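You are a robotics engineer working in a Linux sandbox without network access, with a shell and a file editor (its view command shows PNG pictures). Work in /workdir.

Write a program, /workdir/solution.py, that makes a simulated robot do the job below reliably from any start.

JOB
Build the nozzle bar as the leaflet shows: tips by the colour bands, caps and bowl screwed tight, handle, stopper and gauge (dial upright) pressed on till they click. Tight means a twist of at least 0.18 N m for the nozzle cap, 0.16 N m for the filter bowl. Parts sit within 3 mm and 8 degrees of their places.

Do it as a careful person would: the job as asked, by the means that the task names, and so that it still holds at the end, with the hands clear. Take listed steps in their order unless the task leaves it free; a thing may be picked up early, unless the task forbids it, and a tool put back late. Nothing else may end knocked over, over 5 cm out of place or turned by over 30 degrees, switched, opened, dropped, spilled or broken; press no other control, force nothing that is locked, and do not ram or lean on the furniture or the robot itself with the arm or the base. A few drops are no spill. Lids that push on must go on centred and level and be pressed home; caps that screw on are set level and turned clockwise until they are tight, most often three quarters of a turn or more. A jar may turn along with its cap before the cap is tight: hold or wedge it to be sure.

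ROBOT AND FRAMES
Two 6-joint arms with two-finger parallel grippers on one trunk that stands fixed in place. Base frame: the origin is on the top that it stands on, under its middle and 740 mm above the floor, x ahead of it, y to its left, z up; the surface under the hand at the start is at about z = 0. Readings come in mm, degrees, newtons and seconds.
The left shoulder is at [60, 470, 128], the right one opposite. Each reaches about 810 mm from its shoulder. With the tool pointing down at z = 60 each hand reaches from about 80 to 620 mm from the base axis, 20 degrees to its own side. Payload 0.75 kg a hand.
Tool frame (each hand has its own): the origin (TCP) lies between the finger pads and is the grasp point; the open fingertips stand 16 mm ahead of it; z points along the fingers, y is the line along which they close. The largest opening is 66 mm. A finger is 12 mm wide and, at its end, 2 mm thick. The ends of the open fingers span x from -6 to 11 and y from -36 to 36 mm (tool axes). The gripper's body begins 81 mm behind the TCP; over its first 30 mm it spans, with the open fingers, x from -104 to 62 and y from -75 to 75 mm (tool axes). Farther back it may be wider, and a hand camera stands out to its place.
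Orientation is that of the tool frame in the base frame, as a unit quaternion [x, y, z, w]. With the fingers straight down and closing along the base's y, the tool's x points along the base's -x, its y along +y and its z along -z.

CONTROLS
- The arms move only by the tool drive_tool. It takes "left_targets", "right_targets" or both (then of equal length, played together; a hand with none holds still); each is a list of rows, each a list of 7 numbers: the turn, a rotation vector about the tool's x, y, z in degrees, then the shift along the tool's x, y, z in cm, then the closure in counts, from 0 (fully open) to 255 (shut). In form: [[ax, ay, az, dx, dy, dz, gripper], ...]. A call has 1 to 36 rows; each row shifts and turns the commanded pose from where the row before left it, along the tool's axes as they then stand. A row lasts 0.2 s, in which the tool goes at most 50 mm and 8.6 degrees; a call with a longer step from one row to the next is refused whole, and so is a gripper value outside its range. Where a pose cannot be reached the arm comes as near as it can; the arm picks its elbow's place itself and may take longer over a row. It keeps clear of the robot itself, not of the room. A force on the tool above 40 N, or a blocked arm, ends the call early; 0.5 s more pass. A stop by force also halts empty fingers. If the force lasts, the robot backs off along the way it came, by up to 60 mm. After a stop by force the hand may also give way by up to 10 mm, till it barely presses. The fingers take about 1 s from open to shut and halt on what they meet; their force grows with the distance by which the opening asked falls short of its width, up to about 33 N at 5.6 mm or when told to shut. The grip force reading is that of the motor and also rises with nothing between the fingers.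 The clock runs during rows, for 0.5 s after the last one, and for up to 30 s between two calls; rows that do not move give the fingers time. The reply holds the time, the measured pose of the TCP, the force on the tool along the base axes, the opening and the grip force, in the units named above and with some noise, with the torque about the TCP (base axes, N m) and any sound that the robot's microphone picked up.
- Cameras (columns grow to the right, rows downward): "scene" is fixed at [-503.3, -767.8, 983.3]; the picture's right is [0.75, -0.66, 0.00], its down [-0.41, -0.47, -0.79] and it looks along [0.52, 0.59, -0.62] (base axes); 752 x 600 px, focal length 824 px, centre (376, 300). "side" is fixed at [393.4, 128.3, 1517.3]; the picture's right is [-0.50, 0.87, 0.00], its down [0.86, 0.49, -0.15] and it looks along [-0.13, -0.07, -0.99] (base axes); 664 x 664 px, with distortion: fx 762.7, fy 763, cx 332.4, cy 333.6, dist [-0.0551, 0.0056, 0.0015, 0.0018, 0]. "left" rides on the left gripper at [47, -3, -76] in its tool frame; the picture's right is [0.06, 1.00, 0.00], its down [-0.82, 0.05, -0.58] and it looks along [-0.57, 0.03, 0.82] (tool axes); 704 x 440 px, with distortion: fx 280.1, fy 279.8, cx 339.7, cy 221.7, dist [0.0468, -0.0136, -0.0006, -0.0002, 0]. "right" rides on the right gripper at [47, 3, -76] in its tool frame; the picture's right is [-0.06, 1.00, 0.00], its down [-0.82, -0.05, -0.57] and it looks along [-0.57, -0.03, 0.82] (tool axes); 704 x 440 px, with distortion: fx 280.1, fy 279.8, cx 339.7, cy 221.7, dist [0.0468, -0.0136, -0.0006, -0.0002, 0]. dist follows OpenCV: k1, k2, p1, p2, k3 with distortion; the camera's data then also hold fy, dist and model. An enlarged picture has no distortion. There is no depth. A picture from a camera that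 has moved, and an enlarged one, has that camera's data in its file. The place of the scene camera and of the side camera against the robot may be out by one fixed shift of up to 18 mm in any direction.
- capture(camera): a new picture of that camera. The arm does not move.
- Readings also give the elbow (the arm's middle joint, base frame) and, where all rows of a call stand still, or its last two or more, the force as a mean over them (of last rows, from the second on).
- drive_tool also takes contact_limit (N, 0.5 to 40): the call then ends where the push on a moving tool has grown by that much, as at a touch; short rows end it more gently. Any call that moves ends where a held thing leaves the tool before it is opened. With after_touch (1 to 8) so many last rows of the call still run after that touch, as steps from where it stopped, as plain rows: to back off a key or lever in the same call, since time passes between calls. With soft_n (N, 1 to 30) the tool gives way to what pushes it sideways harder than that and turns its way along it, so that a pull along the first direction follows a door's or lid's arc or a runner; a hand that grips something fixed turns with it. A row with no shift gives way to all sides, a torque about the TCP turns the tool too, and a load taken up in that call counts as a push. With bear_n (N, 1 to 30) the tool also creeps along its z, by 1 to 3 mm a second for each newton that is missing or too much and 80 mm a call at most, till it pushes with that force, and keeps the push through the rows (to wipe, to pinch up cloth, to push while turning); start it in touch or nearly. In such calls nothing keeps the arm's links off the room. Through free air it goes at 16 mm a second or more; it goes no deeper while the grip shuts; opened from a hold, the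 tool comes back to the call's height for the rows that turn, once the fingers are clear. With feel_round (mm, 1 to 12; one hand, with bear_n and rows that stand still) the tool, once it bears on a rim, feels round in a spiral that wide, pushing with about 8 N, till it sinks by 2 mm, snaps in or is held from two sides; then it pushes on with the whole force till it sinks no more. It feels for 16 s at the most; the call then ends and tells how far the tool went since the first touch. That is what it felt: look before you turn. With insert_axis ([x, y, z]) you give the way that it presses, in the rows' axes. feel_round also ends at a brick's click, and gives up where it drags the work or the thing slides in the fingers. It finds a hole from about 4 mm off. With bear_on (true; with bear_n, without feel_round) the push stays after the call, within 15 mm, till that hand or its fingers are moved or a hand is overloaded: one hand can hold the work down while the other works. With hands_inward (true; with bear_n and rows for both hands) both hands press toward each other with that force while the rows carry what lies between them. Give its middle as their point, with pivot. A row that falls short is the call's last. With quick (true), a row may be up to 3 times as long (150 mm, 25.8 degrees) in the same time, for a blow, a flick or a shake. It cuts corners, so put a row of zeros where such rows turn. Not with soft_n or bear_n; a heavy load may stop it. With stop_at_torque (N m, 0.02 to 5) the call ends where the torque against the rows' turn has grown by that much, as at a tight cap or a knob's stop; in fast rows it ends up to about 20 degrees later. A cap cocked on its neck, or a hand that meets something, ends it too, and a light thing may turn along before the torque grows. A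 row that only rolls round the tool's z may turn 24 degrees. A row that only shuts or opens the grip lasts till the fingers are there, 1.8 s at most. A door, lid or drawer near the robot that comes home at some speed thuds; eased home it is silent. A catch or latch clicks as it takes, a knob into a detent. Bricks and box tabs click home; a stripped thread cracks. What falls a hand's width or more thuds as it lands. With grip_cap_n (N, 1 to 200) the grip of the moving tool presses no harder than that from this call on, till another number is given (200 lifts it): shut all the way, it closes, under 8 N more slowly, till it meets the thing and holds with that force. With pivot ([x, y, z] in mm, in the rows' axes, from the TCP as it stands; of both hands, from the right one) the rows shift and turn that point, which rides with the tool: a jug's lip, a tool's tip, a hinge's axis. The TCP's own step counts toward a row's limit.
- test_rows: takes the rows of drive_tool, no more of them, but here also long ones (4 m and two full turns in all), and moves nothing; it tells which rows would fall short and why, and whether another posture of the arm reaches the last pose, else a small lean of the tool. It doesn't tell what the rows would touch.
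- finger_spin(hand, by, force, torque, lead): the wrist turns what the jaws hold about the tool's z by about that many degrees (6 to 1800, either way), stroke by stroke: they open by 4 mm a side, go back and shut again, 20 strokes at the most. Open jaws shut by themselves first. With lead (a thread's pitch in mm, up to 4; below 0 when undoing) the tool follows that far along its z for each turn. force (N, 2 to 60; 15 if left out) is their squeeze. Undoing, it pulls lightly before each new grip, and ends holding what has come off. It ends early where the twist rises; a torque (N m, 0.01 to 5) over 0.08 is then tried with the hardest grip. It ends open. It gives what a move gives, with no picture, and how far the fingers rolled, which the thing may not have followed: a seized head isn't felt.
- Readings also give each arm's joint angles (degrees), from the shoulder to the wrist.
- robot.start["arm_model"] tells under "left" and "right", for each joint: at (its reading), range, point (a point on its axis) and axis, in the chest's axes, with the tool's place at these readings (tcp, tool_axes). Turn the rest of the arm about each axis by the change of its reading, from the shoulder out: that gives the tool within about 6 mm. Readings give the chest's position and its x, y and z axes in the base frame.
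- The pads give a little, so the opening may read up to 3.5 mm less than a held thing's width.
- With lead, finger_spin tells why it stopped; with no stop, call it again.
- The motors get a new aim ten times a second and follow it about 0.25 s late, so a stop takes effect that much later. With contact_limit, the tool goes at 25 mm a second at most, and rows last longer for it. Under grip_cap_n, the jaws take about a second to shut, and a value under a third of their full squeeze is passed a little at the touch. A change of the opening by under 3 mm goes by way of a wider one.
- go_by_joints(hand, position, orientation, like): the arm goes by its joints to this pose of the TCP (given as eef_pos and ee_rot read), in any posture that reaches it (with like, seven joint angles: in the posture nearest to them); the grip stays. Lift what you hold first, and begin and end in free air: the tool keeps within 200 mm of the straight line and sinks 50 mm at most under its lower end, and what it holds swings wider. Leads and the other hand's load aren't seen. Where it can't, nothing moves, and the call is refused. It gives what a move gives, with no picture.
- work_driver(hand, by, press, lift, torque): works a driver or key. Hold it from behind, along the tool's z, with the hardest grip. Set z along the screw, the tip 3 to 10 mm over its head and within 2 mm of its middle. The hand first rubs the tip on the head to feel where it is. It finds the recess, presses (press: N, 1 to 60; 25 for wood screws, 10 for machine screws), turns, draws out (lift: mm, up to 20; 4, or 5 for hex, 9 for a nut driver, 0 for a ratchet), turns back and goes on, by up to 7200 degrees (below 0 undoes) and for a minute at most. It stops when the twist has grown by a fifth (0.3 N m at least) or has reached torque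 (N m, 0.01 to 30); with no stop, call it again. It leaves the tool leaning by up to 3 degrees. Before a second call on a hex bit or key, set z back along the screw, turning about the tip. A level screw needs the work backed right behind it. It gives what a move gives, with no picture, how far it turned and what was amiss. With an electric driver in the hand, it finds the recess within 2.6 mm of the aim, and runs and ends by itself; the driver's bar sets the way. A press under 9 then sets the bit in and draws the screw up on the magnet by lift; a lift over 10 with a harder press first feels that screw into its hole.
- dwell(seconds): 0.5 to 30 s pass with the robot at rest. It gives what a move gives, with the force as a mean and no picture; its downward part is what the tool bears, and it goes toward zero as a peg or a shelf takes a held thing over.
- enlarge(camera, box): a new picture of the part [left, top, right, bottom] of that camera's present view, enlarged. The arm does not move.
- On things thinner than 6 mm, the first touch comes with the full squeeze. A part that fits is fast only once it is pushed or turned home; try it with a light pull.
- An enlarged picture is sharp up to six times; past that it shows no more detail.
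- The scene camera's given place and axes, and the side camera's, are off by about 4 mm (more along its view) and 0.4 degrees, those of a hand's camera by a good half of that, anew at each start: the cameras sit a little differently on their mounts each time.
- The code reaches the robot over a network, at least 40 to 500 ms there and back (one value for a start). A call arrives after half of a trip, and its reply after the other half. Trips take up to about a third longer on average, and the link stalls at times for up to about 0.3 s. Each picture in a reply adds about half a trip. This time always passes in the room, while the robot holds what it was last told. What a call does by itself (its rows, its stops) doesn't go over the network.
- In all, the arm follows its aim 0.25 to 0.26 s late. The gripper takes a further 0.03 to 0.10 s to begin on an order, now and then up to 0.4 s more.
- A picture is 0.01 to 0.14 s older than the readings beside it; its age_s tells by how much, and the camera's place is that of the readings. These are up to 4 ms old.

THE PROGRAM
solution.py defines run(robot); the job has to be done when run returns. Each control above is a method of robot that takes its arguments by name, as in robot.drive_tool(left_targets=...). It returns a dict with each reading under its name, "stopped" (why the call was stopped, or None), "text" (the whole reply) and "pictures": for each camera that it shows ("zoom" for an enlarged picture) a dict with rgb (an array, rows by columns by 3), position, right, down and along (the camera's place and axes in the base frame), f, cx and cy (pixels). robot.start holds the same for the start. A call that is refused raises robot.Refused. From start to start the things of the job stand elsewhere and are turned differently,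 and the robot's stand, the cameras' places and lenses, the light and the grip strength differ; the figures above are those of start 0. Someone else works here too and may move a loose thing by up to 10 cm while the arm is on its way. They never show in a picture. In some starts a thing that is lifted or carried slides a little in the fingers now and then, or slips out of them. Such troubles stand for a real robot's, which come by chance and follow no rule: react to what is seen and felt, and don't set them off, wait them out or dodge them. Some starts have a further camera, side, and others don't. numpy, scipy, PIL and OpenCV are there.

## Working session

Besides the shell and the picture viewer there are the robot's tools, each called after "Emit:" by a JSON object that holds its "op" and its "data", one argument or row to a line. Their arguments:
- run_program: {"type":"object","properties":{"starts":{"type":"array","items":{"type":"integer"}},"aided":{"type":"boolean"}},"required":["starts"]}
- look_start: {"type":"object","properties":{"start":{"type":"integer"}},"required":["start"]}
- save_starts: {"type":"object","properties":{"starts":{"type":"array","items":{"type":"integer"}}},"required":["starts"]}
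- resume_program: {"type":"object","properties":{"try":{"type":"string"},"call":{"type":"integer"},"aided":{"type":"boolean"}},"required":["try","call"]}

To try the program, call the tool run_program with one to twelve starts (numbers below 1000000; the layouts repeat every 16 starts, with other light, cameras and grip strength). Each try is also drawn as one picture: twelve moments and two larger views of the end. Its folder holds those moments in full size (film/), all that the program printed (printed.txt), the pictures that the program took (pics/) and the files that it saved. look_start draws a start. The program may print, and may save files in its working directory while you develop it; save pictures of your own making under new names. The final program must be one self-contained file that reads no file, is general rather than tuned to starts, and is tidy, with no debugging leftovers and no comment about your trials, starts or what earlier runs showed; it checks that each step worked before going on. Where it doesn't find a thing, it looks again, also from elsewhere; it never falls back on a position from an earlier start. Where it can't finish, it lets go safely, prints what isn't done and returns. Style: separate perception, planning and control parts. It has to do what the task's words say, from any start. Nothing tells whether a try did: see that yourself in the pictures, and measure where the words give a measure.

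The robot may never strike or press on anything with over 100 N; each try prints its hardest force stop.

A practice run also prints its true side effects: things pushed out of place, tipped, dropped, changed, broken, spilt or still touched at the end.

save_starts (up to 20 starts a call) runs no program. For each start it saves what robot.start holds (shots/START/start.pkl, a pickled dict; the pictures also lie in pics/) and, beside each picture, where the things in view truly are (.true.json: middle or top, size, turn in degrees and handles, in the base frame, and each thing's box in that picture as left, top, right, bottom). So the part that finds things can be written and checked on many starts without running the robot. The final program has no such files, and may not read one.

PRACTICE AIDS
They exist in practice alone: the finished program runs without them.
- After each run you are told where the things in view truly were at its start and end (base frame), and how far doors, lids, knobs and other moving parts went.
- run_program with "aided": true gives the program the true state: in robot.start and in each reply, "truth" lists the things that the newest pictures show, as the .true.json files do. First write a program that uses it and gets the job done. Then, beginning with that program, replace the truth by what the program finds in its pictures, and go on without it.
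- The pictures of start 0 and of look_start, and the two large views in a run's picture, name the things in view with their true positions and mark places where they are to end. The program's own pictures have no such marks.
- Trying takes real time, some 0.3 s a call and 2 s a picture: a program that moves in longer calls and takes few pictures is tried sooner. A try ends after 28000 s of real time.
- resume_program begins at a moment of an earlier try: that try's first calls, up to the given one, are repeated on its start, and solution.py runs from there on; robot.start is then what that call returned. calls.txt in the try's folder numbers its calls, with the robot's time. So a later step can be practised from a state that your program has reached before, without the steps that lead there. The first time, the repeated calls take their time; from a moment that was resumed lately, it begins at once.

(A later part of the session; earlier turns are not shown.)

```bash
cd /workdir; cat src/00_head.py src/10_geometry.py src/20_solids.py src/30_models.py
```

```text
"""Builds the nozzle bar with two arms, guided by fixed cameras and hand cameras.

Parts of this file: geometry, models of the things, perception, planning, control, the job.
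Lengths are in mm, angles in radians unless a name says otherwise; poses are 4 x 4 matrices.
"""
import itertools
from dataclasses import dataclass, field

import cv2
import numpy as np
from scipy.spatial import ConvexHull
from scipy.spatial.transform import Rotation


# ======================================================================================
# Geometry
# ======================================================================================

DEG = np.pi / 180
EX, EY, EZ = np.eye(3)


def unit(v):
    return v / np.maximum(np.linalg.norm(v, axis=-1, keepdims=True), 1e-12)


def wrap(angle, period=2 * np.pi):
    return (angle + period / 2) % period - period / 2


def angle_between(a, b):
    return np.arctan2(np.linalg.norm(np.cross(a, b)), a @ b)


def heading(v):
    return np.arctan2(v[1], v[0])


def rot(vector):
    return cv2.Rodrigues(np.asarray(vector, float))[0]


def rotvec(R):
    return Rotation.from_matrix(R).as_rotvec()


def swing(a, b):
    """The least rotation that takes direction a to direction b."""
    return rot(unit(np.cross(a, b)) * angle_between(a, b))


def frame(t=(0, 0, 0), R=None):
    T = np.eye(4)
    T[:3, 3] = t
    if R is not None:
        T[:3, :3] = R
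    return T


def inverse(T):
    return frame(-T[:3, :3].T @ T[:3, 3], T[:3, :3].T)


def carry(T, points):
    return np.asarray(points, float) @ T[:3, :3].T + T[:3, 3]


def nudge(d):
    """The pose of a small change: a shift, then a rotation vector."""
    return frame(d[:3], rot(d[3:]))


def change(A, B):
    """The small change, in A's axes, that takes pose A to pose B."""
    D = inverse(A) @ B
    return np.r_[D[:3, 3], rotvec(D[:3, :3])]


def blend(A, B, share):
    return A @ nudge(change(A, B) * share)


def lifted(T, height):
    return frame((0, 0, height)) @ T


def adjoint(T):
    """Takes a small change in a child's axes to its parent's; T is the child's pose."""
    R, (x, y, z) = T[:3, :3], T[:3, 3]
    lever = np.array([[0, -z, y], [z, 0, -x], [-y, x, 0]])
    return np.block([[R, lever @ R], [np.zeros((3, 3)), R]])


def spread(shift, turn_deg):
    """A covariance of small changes, from standard deviations."""
    return np.diag(np.r_[np.broadcast_to(shift, 3), np.broadcast_to(turn_deg, 3) * DEG] ** 2)


def derivative(function, x, step=1e-4):
    base = function(x)
    return np.stack([(function(x + d) - base) / step for d in np.eye(len(x)) * step], axis=-1)


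# ======================================================================================
# Solids and their paints
# ======================================================================================

# The colours of a face that looks up and of an upright one, in a picture balanced on the table.
PAINTS = {
    "table": ((135, 180, 140), (135, 180, 140)), "grey": ((154, 162, 161), (112, 124, 115)),
    "steel": ((185, 195, 188), (110, 120, 108)), "hole": ((50, 50, 54), (30, 32, 33)),
    "blue": ((48, 100, 180), (12, 72, 138)), "yellow": ((230, 192, 55), (190, 152, 6)),
    "red": ((228, 58, 45), (140, 35, 15)), "green": ((50, 168, 75), (5, 92, 28)),
    "black": ((48, 49, 48), (16, 26, 18)), "dark": ((8, 16, 9), (3, 9, 4)),
    "white": ((250, 252, 242), (185, 195, 175)), "orange": ((250, 130, 45), (190, 100, 15)),
    "brass": ((160, 125, 10), (110, 95, 6)), "mesh": ((110, 130, 112), (68, 95, 70)),
    "glass": ((132, 162, 178), (105, 138, 138)), "finger": ((36, 42, 32), (26, 32, 22)),
    "pocket": ((160, 155, 140), (125, 120, 105)),
}
PAINT = {name: number for number, name in enumerate(PAINTS)}
PALETTE = np.array(list(PAINTS.values()), float)
TABLE_COLOUR = PALETTE[PAINT["table"], 0]


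class Lathe:
    """A solid of revolution. Its profile runs from the foot's middle, round the outside, to the
    top's middle, as (radius, height, paint of the face that ends there)."""

    def __init__(self, *profile, at=None):
        self.at = np.eye(4) if at is None else at
        self.r, self.z = np.array([corner[:2] for corner in profile], float).T
        self.paint = np.array([PAINT[corner[2]] for corner in profile[1:]])
        self.slant = unit(np.c_[np.diff(self.z), -np.diff(self.r)])
        self.middle = np.array([0, 0, (self.z.min() + self.z.max()) / 2])
        self.reach = np.hypot(self.r, self.z - self.middle[2]).max()
        self.sides = ConvexHull(np.c_[np.r_[self.r, -self.r], np.r_[self.z, self.z]]).equations

    def distance(self, points):
        """How far points lie outside the solid's hull."""
        flat = np.c_[np.hypot(points[:, 0], points[:, 1]), points[:, 2]]
        return (flat @ self.sides[:, :2].T + self.sides[:, 2]).max(1)

    def hit(self, eye, rays):
        """Where rays from the eye first meet the solid: distance, normal and paint."""
        r0, z0, dr, dz = self.r[:-1], self.z[:-1], np.diff(self.r), np.diff(self.z)
        flat = np.abs(dz) < 1e-6
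        slope = dr / np.where(flat, 1, dz)
        dx, dy, up = rays[:, :1], rays[:, 1:2], rays[:, 2:]
        at_eye = r0 + slope * (eye[2] - z0)
        a = dx * dx + dy * dy - (slope * up) ** 2
        b = eye[0] * dx + eye[1] * dy - at_eye * slope * up
        with np.errstate(invalid="ignore", divide="ignore"):
            root = np.sqrt(b * b - a * (eye[0] ** 2 + eye[1] ** 2 - at_eye ** 2))
            t = np.where(flat, (z0 - eye[2]) / up, (-b - np.sign(dz) * root) / a)
            radius = np.hypot(eye[0] + t * dx, eye[1] + t * dy)
            share = np.where(flat, (radius - r0) / dr, (eye[2] + t * up - z0) / dz)
            t = np.where((share >= 0) & (share <= 1) & (t > 0), t, np.inf)
        face = t.argmin(1)
        t = t[np.arange(len(t)), face]
        outward = unit(eye[:2] + np.minimum(t, 1e6)[:, None] * rays[:, :2])
        return t, np.c_[outward * self.slant[face, :1], self.slant[face, 1]], self.paint[face]

    def edges(self, eye, spacing):
        """Points and directions along its rims and along its outline as seen from the eye."""
        points, directions = [], []
        for r, z in zip(self.r, self.z):
            if r > 0:
                angle = np.linspace(0, 2 * np.pi, int(2 * np.pi * r / spacing) + 8, endpoint=False)
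                ring = np.c_[np.cos(angle), np.sin(angle), 0 * angle]
                points.append(ring * r + z * EZ)
                directions.append(np.cross(EZ, ring))
        for k, (outward, upward) in enumerate(self.slant):
            if outward > 0.3:
                lean = self.r[k] - upward / outward * (eye[2] - self.z[k])
                half = np.arccos(np.clip(lean / (np.hypot(*eye[:2]) + 1e-9), -1, 1))
                for angle in (heading(eye) - half, heading(eye) + half):
                    side = np.array([np.cos(angle), np.sin(angle), 0])
                    ends = np.outer(self.r[k:k + 2], side) + np.outer(self.z[k:k + 2], EZ)
                    points.append(points_along(*ends, spacing))
                    directions.append(np.tile(unit(ends[1] - ends[0]), (len(points[-1]), 1)))
        return np.vstack(points), np.vstack(directions)


class Block:
    """The convex solid spanned by some corners."""

    def __init__(self, corners, paint):
        self.at = np.eye(4)
        self.corners = np.array(corners, float)
        self.paint = PAINT[paint]
        hull = ConvexHull(self.corners)
        self.planes = hull.equations[np.unique(hull.equations.round(4), axis=0, return_index=True)[1]]
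        self.ridges = [
            (self.corners[np.delete(hull.simplices[a], k)], hull.equations[[a, b]])
            for a, neighbours in enumerate(hull.neighbors) for k, b in enumerate(neighbours)
            if a < b and hull.equations[a, :3] @ hull.equations[b, :3] < 0.9999]
        self.middle = self.corners.mean(0)
        self.reach = np.linalg.norm(self.corners - self.middle, axis=1).max()

    def distance(self, points):
        return (points @ self.planes[:, :3].T + self.planes[:, 3]).max(1)

    def hit(self, eye, rays):
        speed = rays @ self.planes[:, :3].T
        speed[speed == 0] = 1e-12
        t = -(self.planes[:, :3] @ eye + self.planes[:, 3]) / speed
        entry = np.where(speed < 0, t, -np.inf)
        first, last = entry.max(1), np.where(speed > 0, t, np.inf).min(1)
        return (np.where((first <= last) & (first > 0), first, np.inf),
                self.planes[entry.argmax(1), :3], np.full(len(rays), self.paint))

    def edges(self, eye, spacing):
        points, directions = [np.zeros((0, 3))], [np.zeros((0, 3))]
        for ends, planes in self.ridges:
            facing = (planes[:, :3] @ eye + planes[:, 3] > 0).sum()
            if facing == 1 or facing == 2 and planes[0, :3] @ planes[1, :3] < 0.5:
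                points.append(points_along(*ends, spacing))
                directions.append(np.tile(unit(ends[1] - ends[0]), (len(points[-1]), 1)))
        return np.vstack(points), np.vstack(directions)


def points_along(a, b, spacing):
    count = int(np.linalg.norm(b - a) / spacing + 0.5001)
    return a + np.outer((np.arange(count) + 0.5) / max(count, 1), b - a)


def box(xs, ys, zs, paint):
    return Block(list(itertools.product(xs, ys, zs)), paint)


def rounded_beam(half_width, ys, zs, radius, paint):
    """A beam along y whose long edges are rounded."""
    arc = [(np.cos(a), np.sin(a)) for a in np.linspace(0, np.pi / 2, 4)]
    return Block([(side * (half_width - radius + radius * c), y, z + way * radius * (s - 1))
                  for side in (-1, 1) for y in ys for way, z in zip((-1, 1), zs) for c, s in arc], paint)


def placed(solids, T):
    """Solids with their poses, when their model stands at T."""
    return [(solid, T @ solid.at) for solid in solids]


def cast(scene, eye, rays):
    """What unit rays from the eye first meet among placed solids: distance, normal, paint and
    the solid's number."""
    distance, normal = np.full(len(rays), 1e6), np.tile(EZ, (len(rays), 1))
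    paint, which = np.full(len(rays), PAINT["table"]), np.full(len(rays), -1)
    for number, (solid, T) in enumerate(scene):
        R = T[:3, :3]
        to_middle = R @ solid.middle + T[:3, 3] - eye
        near = np.flatnonzero(to_middle @ to_middle - (rays @ to_middle) ** 2 < solid.reach ** 2)
        if len(near):
            t, n, p = solid.hit((eye - T[:3, 3]) @ R, rays[near] @ R)
            nearer = t < distance[near]
            at = near[nearer]
            distance[at], normal[at], paint[at], which[at] = t[nearer], n[nearer] @ R.T, p[nearer], number
    return distance, normal, paint, which


# ======================================================================================
# Models of the things
# ======================================================================================

# The bar's axes: origin on the table under its middle, y along it to the filter, z up.
BAR_TOP = 50.0
NECK_YS, NECK_TOP = (105.0, 35.0, -35.0, -105.0), 78.0
FILTER_Y, FILTER_TOP = 245.0, 70.0
STEM_Y, STEM_FOOT, STEM_TOP = 170.0, 64.3, 75.5
GAUGE_Y, STOPPER_Y, PORT_TOP = -175.0, -240.0, 66.5


def bar_solids(bands):
    """The bare bar with these colours of the bands."""
    def post(y, *profile):
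        return Lathe(*profile, at=frame((0, y, 0)))

    top = BAR_TOP
    solids = [
        rounded_beam(15.8, (-264, 275), (top - 29.5, top), 2.2, "grey"),
        post(FILTER_Y, (0, 24), (26, 24, "grey"), (26, 56.2, "grey"), (20, 56.2, "grey"),
             (20, FILTER_TOP - 1, "grey"), (19, FILTER_TOP, "grey"), (13, FILTER_TOP, "grey"),
             (13, 55, "hole"), (0, 55, "hole")),
        post(STEM_Y, (0, top), (13, top, "grey"), (13, STEM_FOOT, "grey"), (4, STEM_FOOT, "grey"),
             (4, STEM_TOP - 1, "steel"), (3, STEM_TOP, "steel"), (0, STEM_TOP, "steel")),
        Lathe((0, 275), (8, 275, "brass"), (8, 307, "brass"), (0, 307, "brass"),
              at=frame((0, 0, 36), rot(-EX * np.pi / 2)))]
    for y, colour in zip(NECK_YS, bands):
        solids.append(rounded_beam(15.85, (y - 14.6, y + 14.6), (top - 29.55, top + 0.05), 2.2, colour))
        solids.append(post(y, (0, top), (10.75, top, "grey"), (10.75, NECK_TOP - 0.7, "grey"),
                           (10.1, NECK_TOP, "grey"), (7.5, NECK_TOP, "grey"), (7.5, top + 1, "hole"),
                           (0, top + 1, "hole")))
    for y, radius, bore, colour in ((GAUGE_Y, 9, 4.4, "blue"), (STOPPER_Y, 11, 6.4, "red")):
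        solids.append(post(y, (0, top), (radius, top, "grey"), (radius, PORT_TOP - 2.7, "grey"),
                           (radius, PORT_TOP, colour), (bore, PORT_TOP, colour), (bore, top + 1, "hole"),
                           (0, top + 1, "hole")))
    return solids


# The rack's axes: origin on the table under its middle, y along it.
RACK_HALF, RACK_TOP = (21.0, 246.0), 18.0
RACK = [box((-RACK_HALF[0], RACK_HALF[0]), (-RACK_HALF[1], RACK_HALF[1]), (0, RACK_TOP), "white")]

# The leaflet's axes: origin at the middle of its lower edge, y along that, leaning toward x.
LEAFLET_HALF, LEAFLET_LENGTH = 210.0, 305.0
LEAFLET_UP = np.array([np.sin(30 * DEG), 0, np.cos(30 * DEG)])
LEAFLET = [Block([LEAFLET_UP * up + y * EY + back * EX for up in (0, LEAFLET_LENGTH)
                  for y in (-LEAFLET_HALF, LEAFLET_HALF) for back in (0, 3)], "white")]


def tip_solids(paint):
    return [Lathe((0, 0), (5, 0, paint), (5, 6, paint), (10, 6, paint), (10, 9, paint), (6.3, 9, paint),
                  (6.3, 21.5, paint), (4.1, 25, paint), (1.1, 25, paint), (0, 25, "hole"))]


SOLIDS = {
    "strainer": [Lathe((0, 0), (6.2, 0, "mesh"), (6.9, 0.7, "mesh"), (6.9, 24, "mesh"), (10, 24, "green"),
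                       (10, 32, "green"), (5.5, 32, "green"), (5.5, 24, "green"), (0, 24, "grey"))],
    "blue tip": tip_solids("blue"), "yellow tip": tip_solids("yellow"), "red tip": tip_solids("red"),
    "cap": [Lathe((0, 0), (15.7, 0, "black"), (15.7, 22.6, "black"), (14.3, 24, "black"), (7.3, 24, "black"),
                  (7.3, 1, "dark"), (0, 1, "dark"))],
    "screen": [Lathe((0, 0), (10.5, 0, "orange"), (12, 1.5, "orange"), (12, 5, "orange"), (12, 53, "mesh"),
                     (12, 56.5, "orange"), (10.5, 58, "orange"), (0, 58, "orange"))],
    "bowl": [Lathe((0, 0), (24.8, 0, "glass"), (24.8, 60, "glass"), (0, 60, "glass"))],
    "stopper": [Lathe((0, 0), (5, 0, "white"), (6, 1, "white"), (6, 12, "white"), (7.5, 12, "white"),
                      (9.5, 14, "white"), (9.5, 28, "white"), (7, 30.5, "white"), (0, 30.5, "white"))],
    "handle": [Lathe((0, 0), (11, 0, "red"), (11, 16, "red"), (0, 16, "red")),
               Block(rounded_beam(5.55, (-27.5, 27.5), (0, 15.9), 2, "red").corners @ rot(EZ * np.pi / 2), "red")],
    "gauge": [Lathe((0, 0), (3.3, 0, "brass"), (4, 0.7, "brass"), (4, 12, "brass"), (7, 12, "brass"),
                    (7, 22, "brass"), (22, 22, "black"), (22, 40, "black"), (19, 40, "black"), (0, 40, "white"))],
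}


def finger_solids(opening, *sections):
    """Both fingers in the tool's axes; a section is (z, least and most x, least and most y)."""
    return [Block([(x, side * (opening / 2 + y), z) for z, xs, ys in pair for x in xs for y in ys], "finger")
            for side in (-1, 1) for pair in zip(sections, sections[1:])]


FINGER_TIP = (16, (-1.45, 8.5), (-0.4, 1.3))
FINGER_OUTLINE = (FINGER_TIP, (-25, (-16.7, 10.8), (3.8, 35.6)))
FINGER_BULK = (FINGER_TIP, (-25, (-17, 17), (3.5, 20)), (-62, (-35, 33), (5, 27)))
```

```bash
cd /workdir; cat src/40_fit.py src/50_survey.py
```

```text
# ======================================================================================
# Perception: pictures, and fitting a model's edges to them
# ======================================================================================

def tone(rgb):
    """Logarithmic lightness and two colour shares; shade changes mainly the first."""
    red, green, blue = rgb[..., 0], rgb[..., 1], rgb[..., 2]
    top = np.maximum(np.maximum(red, green), np.maximum(blue, 0))
    light = np.log(0.5 * top + np.maximum(red + green + blue, 0) / 6 + 15)
    return np.stack([light, (red - green) / (top + 35), (blue - green) / (top + 35)], -1)


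def likeness(seen, expected, light=0.45):
    """From 0 to 1: how well seen tones agree with expected ones."""
    off = seen - expected
    width = 0.07 + 0.13 * np.hypot(expected[..., 1], expected[..., 2]) + 0.08 * (expected[..., 0] < 4.3)
    miss = (off[..., 0] / light) ** 2 + (off[..., 1] ** 2 + off[..., 2] ** 2) / width ** 2
    return 1 / (1 + (miss / 4) ** 2)


def table_colour(rgb, guess=None):
    """The table's colour in a picture: the commonest one that is near the guess."""
    pixels = cv2.resize(rgb, None, fx=0.2, fy=0.2, interpolation=cv2.INTER_AREA).reshape(-1, 3)
    tones = tone(pixels.astype(float))
    colour = TABLE_COLOUR if guess is None else guess
    for width in (0.15, 0.08, 0.05) if guess is None else (0.05,):
        alike = (np.linalg.norm(tones[:, 1:] - tone(colour)[1:], axis=1) < width) & (tones[:, 0] > 4.4)
        if alike.mean() > 0.03:
            lit = tones[:, 0] >= np.quantile(tones[alike, 0], 0.3)
            colour = np.median(pixels[alike & lit], axis=0)
    return colour


class View:
    """A picture without distortion, balanced on the table's colour."""

    def __init__(self, picture, table=None):
        rgb = picture["rgb"]
        self.size = np.array(rgb.shape[1::-1])
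        self.focal = np.array([picture["f"], picture.get("fy", picture["f"])], float)
        self.centre = np.array([picture["cx"], picture["cy"]], float) - 0.5
        self.table = table_colour(rgb, table)
        if np.any(picture.get("dist", 0)):
            K = np.diag([*self.focal, 1.0])
            K[:2, 2] = self.centre
            maps = cv2.initUndistortRectifyMap(K, np.array(picture["dist"], float), None, K,
                                               rgb.shape[1::-1], cv2.CV_32FC1)
            rgb = cv2.remap(rgb, *maps, cv2.INTER_CUBIC, borderMode=cv2.BORDER_REPLICATE)
        gain = (TABLE_COLOUR / self.table).astype(np.float32)
        self.rgb = cv2.GaussianBlur(rgb * gain, (0, 0), 0.6)
        axes = np.array([picture["right"], picture["down"], picture["along"]], float).T
        self.told = frame(picture["position"], Rotation.from_matrix(axes).as_matrix())

    def pixels(self, points):
        """Where points, given in the camera's axes, appear."""
        return points[..., :2] / np.maximum(points[..., 2:], 1) * self.focal + self.centre

    def rays(self, pixels):
        flat = (np.asarray(pixels, float) - self.centre) / self.focal
        return unit(np.concatenate([flat, np.ones_like(flat[..., :1])], -1))

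    def holds(self, pixels, margin=3):
        return ((pixels >= margin) & (pixels <= self.size - 1 - margin)).all(-1)

    def colours(self, pixels):
        """The colours at a grid of pixels."""
        return cv2.remap(self.rgb, pixels.astype(np.float32), None, cv2.INTER_LINEAR,
                         borderMode=cv2.BORDER_REPLICATE)


def expected_tone(paint, normal, up):
    lit = np.clip(normal @ up, -0.3, 1)[:, None]
    return tone(PALETTE[paint, 0] * lit + PALETTE[paint, 1] * (1 - lit))


@dataclass
class Outline:
    """A model's visible edges in a view: points in the model's axes, directions across the edges
    in the picture, and for both sides the tone expected and whether it is the model's own.
    Distances across the edges count in grains: so many pixels as the model may be out by."""
    view: View
    points: np.ndarray
    across: np.ndarray
    tones: np.ndarray
    own: np.ndarray
    grain: float
    spots: np.ndarray = None
    weights: np.ndarray = None


def outline(view, solids, pose, others, up, density, slack):
    """The edges of a model at this pose that other solids don't hide; all in the camera's axes."""
    scene = placed(solids, pose)
    points, directions = [np.zeros((0, 3))], [np.zeros((0, 3))]
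    for solid, T in scene:
        depth = max(np.linalg.norm(carry(T, solid.middle)), 60)
        p, d = solid.edges(inverse(T)[:3, 3], max(density * depth / view.focal[0], 0.7))
        points.append(carry(T, p))
        directions.append(d @ T[:3, :3].T)
    points, directions = np.vstack(points), np.vstack(directions)
    pixels = view.pixels(points)
    across = unit(view.pixels(points + 0.01 * directions) - pixels)[:, ::-1] * (1, -1)
    keep = view.holds(pixels) & (points[:, 2] > 20)
    keep[keep] = (cast(scene + others, np.zeros(3), unit(points[keep]))[0]
                  > np.linalg.norm(points[keep], axis=1) - 1.0)
    points, pixels, across = points[keep], pixels[keep], across[keep]
    sides = [cast(scene + others, np.zeros(3), view.rays(pixels + way * 1.3 * across)) for way in (-1, 1)]
    tones = np.stack([expected_tone(paint, normal, up) for _, normal, paint, _ in sides], 1)
    own = np.stack([(which >= 0) & (which < len(scene)) for *_, which in sides], 1)
    hair = 0.1 * view.focal[0] / points[:, 2:] * across
    close = [cast(scene + others, np.zeros(3), view.rays(pixels + way * hair)) for way in (-1, 1)]
    step = np.subtract(*[expected_tone(paint, normal, up) for _, normal, paint, _ in close])
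    keep = (np.linalg.norm(tones[:, 0] - tones[:, 1], axis=1) > 0.12) & (np.linalg.norm(step, axis=1) > 0.1)
    keep &= own.any(1)
    grain = max(1.0, slack * view.focal[0] / np.median(points[:, 2])) if len(points) else 1.0
    return Outline(view, carry(inverse(pose), points[keep]), across[keep], tones[keep], own[keep], grain)


def find_edges(line, pose, reach, choices=5):
    """Notes, for each outline point, the likeliest edges in the picture within reach."""
    pixels = line.view.pixels(carry(pose, line.points))
    steps = int(reach * line.grain) + 4
    offsets = np.arange(-steps, steps + 1)
    grid = pixels[:, None] + offsets[:, None] * line.across[:, None]
    along = line.across[:, None, ::-1] * (1, -1)
    strip = sum(line.view.colours(grid + way * along) for way in (-1, 0, 1)) / 3
    slope = np.linalg.norm(strip[:, 4:-2] - strip[:, 2:-4], axis=2)
    before, at, after = slope[:, :-2], slope[:, 1:-1], slope[:, 2:]
    tones = tone(strip)
    inner, outer = tones[:, 2:-6], tones[:, 6:-2]
    weight = ((at > before) & (at >= after)) * at ** 2 / (at ** 2 + 8 ** 2) * line.view.holds(grid[:, 4:-4])
    for side, seen in enumerate((inner, outer)):
        floor = np.where(line.own[:, side], 0.03, 0.3)[:, None]
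        weight = weight * (floor + (1 - floor) * likeness(seen, line.tones[:, side, None]))
    scale = (0.6, 1, 1)
    step, due = (inner - outer) * scale, (line.tones[:, 0] - line.tones[:, 1]) * scale
    agreement = np.clip((unit(step) * unit(due)[:, None]).sum(2), 0, 1)
    size = np.linalg.norm(step, axis=2) / np.linalg.norm(due, axis=1)[:, None]
    weight = weight * (0.1 + 0.9 * agreement ** 2) * np.minimum(size / 0.4, 1) ** 2
    best = np.argsort(-weight, axis=1)[:, :choices]
    fine = np.clip((after - before) / (2 * np.maximum(2 * at - before - after, 1e-6)), -0.5, 0.5)
    line.spots = np.take_along_axis(offsets[4:-4] + fine, best, 1) / line.grain + edge_places(line, pose)[:, None]
    line.weights = np.take_along_axis(weight, best, 1)


def edge_places(line, pose):
    return (line.view.pixels(carry(pose, line.points)) * line.across).sum(1) / line.grain


def edge_slopes(line, pose):
    """How each outline point moves across its edge with a small change of the pose."""
    p = carry(pose, line.points)
    pull = line.across * line.view.focal / p[:, 2:] / line.grain
    force = np.c_[pull, -(pull * p[:, :2]).sum(1) / p[:, 2]] @ pose[:3, :3]
    return np.c_[force, np.cross(line.points, force)]


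def support(line, gaps, width):
    """How well edges in the picture back each outline point; gaps lead from points to edges."""
    return (line.weights * np.exp(-0.5 * (gaps / width) ** 2)).max(-1)


@dataclass
class Fit:
    """A model's pose in the camera's axes, what the pictures alone tell about small changes of it,
    the share of its outline that they back, and the number of outline points."""
    pose: np.ndarray
    information: np.ndarray
    score: float
    count: int
    lines: list = field(default_factory=list)


def likeliest_change(lines, pose, covariance, tries=600):
    """Of many changes drawn from the covariance, the one that the edges back best."""
    slopes = [edge_slopes(line, pose) for line in lines]
    values, vectors = np.linalg.eigh(covariance)
    root = vectors * np.sqrt(np.maximum(values, 0))
    motion = np.vstack(slopes) @ root
    strengths, modes = np.linalg.eigh(motion.T @ motion / len(motion))
    strengths = np.sqrt(np.maximum(strengths, 0))
    width = max(1.5, 0.2 * strengths[-1], 0.5 * strengths[-4])
    draws = np.random.default_rng(0).normal(size=(tries, 6)) * (strengths > 0.7 * width) * 1.2
    draws[0] = 0
    changes = draws @ (root @ modes).T
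    total = -0.004 * len(motion) * (draws ** 2).sum(1)
    for line, slope in zip(lines, slopes):
        gaps = (line.spots - edge_places(line, pose)[:, None]).astype(np.float32)
        total += support(line, gaps - (changes @ slope.T).astype(np.float32)[..., None], width).sum(1)
    return changes[total.argmax()], width


def fit(views, solids, guess, covariance, others=(), up=None, passes=3, density=5, slack=0.2):
    """Fits a model to views from one camera place. The guess, the other solids and the upward
    direction are in the camera's axes; the covariance is that of changes to the guess."""
    up = guess[:3, 2] if up is None else up
    prior = np.linalg.inv(covariance)
    pose, width, result = guess, 2.0, Fit(guess, np.zeros((6, 6)), 0.0, 0)
    for number in range(passes):
        lines = [outline(view, solids, pose, list(others), up, density * (1.6 if number == 0 else 1), slack)
                 for view in views]
        lines = [line for line in lines if len(line.points) > 5]
        if not lines:
            break
        for line in lines:
            slopes = edge_slopes(line, pose)
            sway = np.sqrt(np.quantile(((slopes @ covariance) * slopes).sum(1), 0.8))
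            find_edges(line, pose, np.clip(2.5 * sway, 4, 70) if number == 0 else 2.5 * width + 2)
        if number == 0:
            jump, width = likeliest_change(lines, pose, covariance)
            pose = pose @ nudge(jump)
        for sigma in np.geomspace(width, max(0.3 * width, 0.9), 6):
            information, pull = np.zeros((6, 6)), -prior @ change(guess, pose)
            for line in lines:
                gaps = line.spots - edge_places(line, pose)[:, None]
                belief = line.weights * np.exp(-0.5 * (gaps / sigma) ** 2)
                belief /= belief.sum(1, keepdims=True) + 0.2
                slopes = edge_slopes(line, pose) / sigma
                information += slopes.T @ (slopes * belief.sum(1)[:, None]) / 4
                pull += slopes.T @ (belief * gaps).sum(1) / sigma / 4
            pose = pose @ nudge(np.linalg.solve(information + prior, pull))
        width = max(0.5 * width, 1.5)
        backing = np.concatenate([support(line, line.spots - edge_places(line, pose)[:, None], 1.3)
                                  for line in lines])
        result = Fit(pose, information, float(backing.mean()), len(backing), lines)
    return result


# ======================================================================================
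# Perception: finding the fixed things
# ======================================================================================

TABLE_XS, TABLE_YS = (-60, 860), (-760, 760)
BAND_COLOURS = ("blue", "yellow", "red")


def paint_map(tones, *paints):
    """How much each pixel looks like one of these paints, lit from above or from the side."""
    return np.max([likeness(tones, tone(colour).astype(np.float32))
                   for paint in paints for colour in PALETTE[PAINT[paint]]], axis=0)


def best_placement(sights, probes, headings, step):
    """The level pose at which a model's probes best match the pictures, and how well they do.
    Sights are views with their camera's pose; a probe is (points, paints, weight)."""
    margin = 400
    xs, ys = (np.arange(low - margin, high + margin, step) for low, high in (TABLE_XS, TABLE_YS))
    ground = np.stack([*np.meshgrid(xs, ys, indexing="ij"), np.zeros((len(xs), len(ys)))], -1)
    inner, layers = margin // step, []
    for points, paints, weight in probes:
        for height in np.unique(points[:, 2]):
            layer = 0
            for view, camera in sights:
                pixels = view.pixels(carry(inverse(camera), ground + height * EZ))
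                layer = layer + paint_map(tone(view.colours(pixels)), *paints) * view.holds(pixels)
            layers.append((cv2.blur(layer, (2, 2)) * weight / len(points), points[points[:, 2] == height]))
    best = (-np.inf, None)
    for turn in headings:
        total = 0
        for layer, points in layers:
            for dx, dy in np.rint((points @ rot(EZ * turn).T)[:, :2] / step).astype(int) + inner:
                total = total + layer[dx:dx + len(xs) - 2 * inner, dy:dy + len(ys) - 2 * inner]
        i, j = np.unravel_index(total.argmax(), total.shape)
        if total[i, j] > best[0]:
            best = (total[i, j], frame((xs[i + inner], ys[j + inner], 0), rot(EZ * turn)))
    return best[1], best[0] / len(sights)


def grid(xs, ys, zs):
    return np.array(list(itertools.product(xs, ys, zs)), float)


def spot_bar(sights):
    between = (-210, -140, -70, 0, 70, 140, 205)
    probes = [(grid((-13, 13), NECK_YS, [BAR_TOP]), BAND_COLOURS, 1.0),
              (grid([0], between, [BAR_TOP]), ["grey"], 1.0),
              (grid([0], between, [BAR_TOP]), BAND_COLOURS, -1.0),
              (grid((-8, 8), [STOPPER_Y], [PORT_TOP]), ["red"], 0.3),
              (grid([0], (285, 298), [40]), ["brass"], 0.3)]
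    return best_placement(sights, probes, np.arange(-180, 180, 1.5) * DEG, 5)[0]


def spot_rack(sights):
    along = np.linspace(-1, 1, 12) * (RACK_HALF[1] - 8)
    probes = [(grid((-13, 13), along, [RACK_TOP]), ["white"], 1.0),
              (grid((-45, 45), along, [RACK_TOP]), ["white"], -1.0),
              (grid([0], np.array([-1, 1]) * (RACK_HALF[1] + 18), [RACK_TOP]), ["white"], -0.2)]
    return best_placement(sights, probes, np.arange(-90, 90, 1.5) * DEG, 5)[0]


def spot_leaflet(sights):
    def on_sheet(ys, ups):
        return np.round([up * LEAFLET_UP + y * EY for y in ys for up in ups], 1)

    half, length = LEAFLET_HALF, LEAFLET_LENGTH
    across, upward = np.linspace(15 - half, half - 15, 5), np.linspace(15, length - 15, 4)
    probes = [(on_sheet(across, upward), ["white"], 2.0),
              (on_sheet((-half - 15, half + 15), upward), ["white"], -0.5),
              (on_sheet(across, (-15, length + 15)), ["white"], -0.5)]
    return best_placement(sights, probes, np.arange(-60, 61, 3) * DEG, 8)[0]


def band_colours(sights, bar):
    """The colour of the band at each neck."""
    colours = []
    for y in NECK_YS:
        points = carry(bar, grid((-15, -12, 12, 15), (y - 10, y, y + 10), [BAR_TOP]))
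        tones = np.vstack([tone(view.colours(view.pixels(carry(inverse(camera), points))[None])[0])
                           for view, camera in sights])
        colours.append(max(BAND_COLOURS, key=lambda colour: paint_map(tones, colour).sum()))
    return colours
```

```bash
cd /workdir; cat src/60_linkage.py src/70_arm.py
```

```text
# ======================================================================================
# Planning: an arm's kinematics
# ======================================================================================

JOINT_RANGE = np.array([(-170, 170), (-100, 66), (28, 172), (-170, 170), (12, 122), (-170, 170)]) * DEG
UPPER_ARM, FOREARM, HAND, ELBOW_BEND = 305.85, 300.0, 199.75, 11.227 * DEG


class Linkage:
    """Six joints: waist, shoulder, elbow, forearm roll, wrist and tool roll."""

    def __init__(self, shoulder, mirrored):
        self.shoulder = np.array(shoulder, float)
        self.signs = np.array([-1, 1, 1, -1, 1, -1]) if mirrored else np.ones(6)

    def frames(self, angles):
        """A point on each joint's axis, that axis, and the tool's pose."""
        waist, shoulder, elbow, twist, wrist, roll = angles * self.signs
        plane = rot(EZ * waist)
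        bend = self.shoulder + plane @ rot(EY * (shoulder + ELBOW_BEND))[:, 2] * UPPER_ARM
        fore = plane @ rot(EY * (shoulder + elbow)) @ rot(EZ * twist)
        centre = bend + fore[:, 2] * FOREARM
        R = fore @ rot(EY * wrist) @ rot(EZ * roll)
        points = np.array([self.shoulder, self.shoulder, bend, centre, centre, centre])
        axes = np.array([EZ, plane[:, 1], plane[:, 1], fore[:, 2], fore[:, 1], R[:, 2]])
        return points, axes * self.signs[:, None], frame(centre + R[:, 2] * HAND, R)

    def pose(self, angles):
        return self.frames(angles)[2]

    def jacobian(self, angles):
        """The small change of the tool's pose, in its own axes, for each joint."""
        points, axes, T = self.frames(angles)
        return np.c_[np.cross(axes, T[:3, 3] - points) @ T[:3, :3], axes @ T[:3, :3]].T

    def angles(self, T):
        """The angles for a pose of the tool, elbow up; out of reach, those of the stretched arm."""
        way = T[:3, 3] - T[:3, 2] * HAND - self.shoulder
        out, span = np.hypot(*way[:2]), np.linalg.norm(way)
        cosine = (UPPER_ARM ** 2 + span ** 2 - FOREARM ** 2) / (2 * UPPER_ARM * span)
        upper = np.arctan2(out, way[2]) - np.arccos(np.clip(cosine, -1, 1))
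        fore = np.arctan2(out - UPPER_ARM * np.sin(upper), way[2] - UPPER_ARM * np.cos(upper))
        M = (rot(EZ * heading(way)) @ rot(EY * fore)).T @ T[:3, :3]
        return self.signs * [heading(way), upper - ELBOW_BEND, fore - upper + ELBOW_BEND, heading(M[:, 2]),
                             np.arccos(np.clip(M[2, 2], -1, 1)), np.arctan2(M[2, 1], -M[2, 0])]


def within_range(angles):
    return bool(((angles >= JOINT_RANGE[:, 0]) & (angles <= JOINT_RANGE[:, 1])).all())


# ======================================================================================
# Control: one arm and its camera
# ======================================================================================

FULL_OPENING = 66.0
# How far each joint trails its command by friction, and how far it may hang in its gears.
FRICTION = np.array([0.2, 0.36, 0.28, 0.05, 0.05, 0.2]) * DEG
GEAR_PLAY = np.array([0.3, 0.2, 0.2, 0.3, 0.3, 0.4]) * DEG


class Arm:
    """An arm with what is known of its true place: the base's pose in the world, an offset for each
    joint's reading, and the camera's mount. Its paths are lists of joint readings."""

    def __init__(self, robot, hand):
        self.robot, self.hand = robot, hand
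        start = robot.start
        shoulder = np.add(start["chest position"], start["arm_model"][hand]["point"][1])
        self.linkage = Linkage(shoulder.round(), hand == "left")
        self.base, self.offsets = np.eye(4), np.zeros(6)
        self.doubt = np.diag(np.r_[np.diag(spread((15, 15, 2), (0.1, 0.1, 1))),
                                   (np.array([1.5, 1.5, 1.5, 3, 3, 3]) * DEG) ** 2])
        self.trail, self.closure = np.zeros(6), 0
        self.note(start)
        self.lens = View(start["pictures"][hand])
        self.mount = inverse(self.linkage.pose(self.angles)) @ self.lens.told

    def note(self, reply):
        """Takes in a reply's readings; the tool's pose sharpens those of the joints."""
        self.reply = reply
        angles = np.delete(self.read("joint angles"), 2) * DEG
        told = frame(self.read("eef_pos"), Rotation.from_quat(self.read("ee_rot")).as_matrix())
        slopes, weights = self.linkage.jacobian(angles), np.linalg.inv(spread(0.1, 0.04))
        self.angles = angles + np.linalg.solve(slopes.T @ weights @ slopes + np.eye(6) / (0.03 * DEG) ** 2,
                                               slopes.T @ weights @ change(self.linkage.pose(angles), told))
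        self.opening = float(self.read("opening"))
        return reply

    def read(self, name):
        return np.array(self.reply[f"{self.hand}_{name}"], float)

    # ----- where it is

    def pose(self, angles):
        return self.base @ self.linkage.pose(angles + self.offsets)

    def angles_for(self, tool):
        return self.linkage.angles(inverse(self.base) @ tool) - self.offsets

    @property
    def tool(self):
        return self.pose(self.angles)

    @property
    def camera(self):
        return self.tool @ self.mount

    def slopes(self, thing):
        """How a thing's pose, as the camera sees it, changes with the base's pose and the offsets."""
        joints = adjoint(inverse(thing) @ self.tool) @ self.linkage.jacobian(self.angles + self.offsets)
        return -np.c_[adjoint(inverse(thing) @ self.base), joints]

    def looseness(self, thing):
        """The covariance of a thing's pose in the camera's axes that no calibration removes."""
        joints = self.slopes(thing)[:, 6:] * GEAR_PLAY
        lever = adjoint(inverse(thing) @ self.camera)
        return joints @ joints.T + lever @ spread(0.5, 0.25) @ lever.T

    def uncertainty(self, thing):
        slopes = self.slopes(thing)
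        return slopes @ self.doubt @ slopes.T + self.looseness(thing)

    def calibrate(self, thing, found):
        """Learns from a fit of a thing whose pose in the world is known."""
        slopes = self.slopes(thing)
        noise = self.looseness(thing) + np.linalg.inv(found.information + np.linalg.inv(spread(100, 30)))
        gain = self.doubt @ slopes.T @ np.linalg.inv(slopes @ self.doubt @ slopes.T + noise)
        step = gain @ change(inverse(self.camera) @ thing, found.pose)
        self.base, self.offsets = self.base @ nudge(step[:6]), self.offsets + step[6:]
        self.doubt = self.doubt - gain @ slopes @ self.doubt

    # ----- looking

    def picture(self):
        self.lens = View(self.robot.capture(camera=self.hand)["pictures"][self.hand], self.lens.table)
        return self.lens

    def close_up(self, points, zoom):
        """An enlarged picture about the middle of some points in the world."""
        pixels = self.lens.pixels(carry(inverse(self.camera), points))
        half = self.lens.size / zoom / 2
        middle = np.clip((pixels.min(0) + pixels.max(0)) / 2, half, self.lens.size - half)
        reply = self.robot.enlarge(camera=self.hand, box=[int(v) for v in (*middle - half, *middle + half)])
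        return View(reply["pictures"]["zoom"], self.lens.table)

    # ----- moving

    def drive(self, rows, **options):
        return self.note(self.robot.drive_tool(**{f"{self.hand}_targets": rows}, **options))

    def rest(self, count):
        return [[0, 0, 0, 0, 0, 0, self.closure]] * count

    def rows(self, path, stride):
        """Rows along a path that lead each joint by its friction, and the lead they end with."""
        corners = np.array([self.angles, *path])
        lengths = [max(np.linalg.norm(step[:3]) / stride, np.linalg.norm(step[3:]) / (stride * 0.17 * DEG), 1e-6)
                   for step in (change(self.linkage.pose(a), self.linkage.pose(b)) for a, b in zip(corners, path))]
        marks = np.r_[0, np.cumsum(lengths)]
        count = int(np.ceil(marks[-1])) + (2 if marks[-1] > 2 else 0)
        pace = np.cumsum(np.minimum(np.minimum(np.arange(1, count + 1), np.arange(count, 0, -1)), 3))
        way = np.array([np.interp(pace / pace[-1] * marks[-1], marks, joint) for joint in corners.T]).T
        rows, trail, last = [], self.trail, self.angles
        command = self.linkage.pose(last + trail)
        for angles in way:
            moving = np.abs(angles - last) > 0.15 * FRICTION
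            trail, last = np.where(moving, np.sign(angles - last) * FRICTION, trail), np.where(moving, angles, last)
            step = change(command, self.linkage.pose(last + trail))
            command = command @ nudge(step)
            rows.append([*map(float, step[3:] / DEG), *map(float, step[:3] / 10), self.closure])
        return rows, trail

    def follow(self, path, stride=35.0, **options):
        """Goes along a path, at most a stride in a row; tells why it was stopped, if it was."""
        rows, trail = self.rows(path, stride)
        short = np.abs(path[-1] - self.angles).max() < 2 * DEG
        rows += self.rest(1)
        for first in range(0, len(rows), 36):
            stopped = self.drive(rows[first:first + 36], **options)["stopped"]
            if stopped:
                self.trail = np.zeros(6)
                return stopped
        self.trail = np.clip(trail + path[-1] - self.angles, -FRICTION, FRICTION) if short else trail
        return None

    def line(self, goal, start=None):
        """The straight path to a pose."""
        start = self.tool if start is None else start
        step = change(start, goal)
        count = int(np.linalg.norm(step[:3]) / 8 + np.linalg.norm(step[3:]) / (3 * DEG)) + 1
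        return [self.angles_for(blend(start, goal, (k + 1) / count)) for k in range(count)]

    def miss(self, goal, point):
        return carry(goal, point) - carry(self.tool, point)

    def trim(self, goal, point):
        """Moves a point of the tool sideways to its goal by the wrist's joints, which have little friction."""
        tool = self.tool
        slopes = adjoint(frame(R=tool[:3, :3]) @ frame(-np.asarray(point))) @ self.linkage.jacobian(
            self.angles + self.offsets)[:, 3:]
        wanted = np.r_[self.miss(goal, point), rotvec(goal[:3, :3] @ tool[:3, :3].T)]
        weights = np.array([1, 1, 0, 5, 5, 5])
        step = np.linalg.lstsq(slopes * weights[:, None], wanted * weights, rcond=None)[0]
        return self.follow([self.angles + np.r_[0, 0, 0, step]], 10.0)

    def settle(self, goal, point=(0, 0, 0), sideways=0.7, upward=1.5):
        """Brings a point of the tool to where it lies at the goal, against the joints' friction."""
        for _ in range(5):
            miss = self.miss(goal, point)
            askew = np.linalg.norm(change(self.tool, goal)[3:])
            if np.hypot(*miss[:2]) > 3.5 or abs(miss[2]) > upward or askew > 1.5 * DEG:
                self.follow(self.line(goal), 12.0)
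            elif np.hypot(*miss[:2]) > sideways:
                self.trim(goal, point)
            else:
                return

    def open_to(self, width):
        self.closure = int(round(255 * (1 - np.clip(width / FULL_OPENING, 0, 1))))
        self.drive(self.rest(1), grip_cap_n=200)

    def grip(self, force):
        self.closure = 255
        self.drive(self.rest(2), grip_cap_n=force)
```

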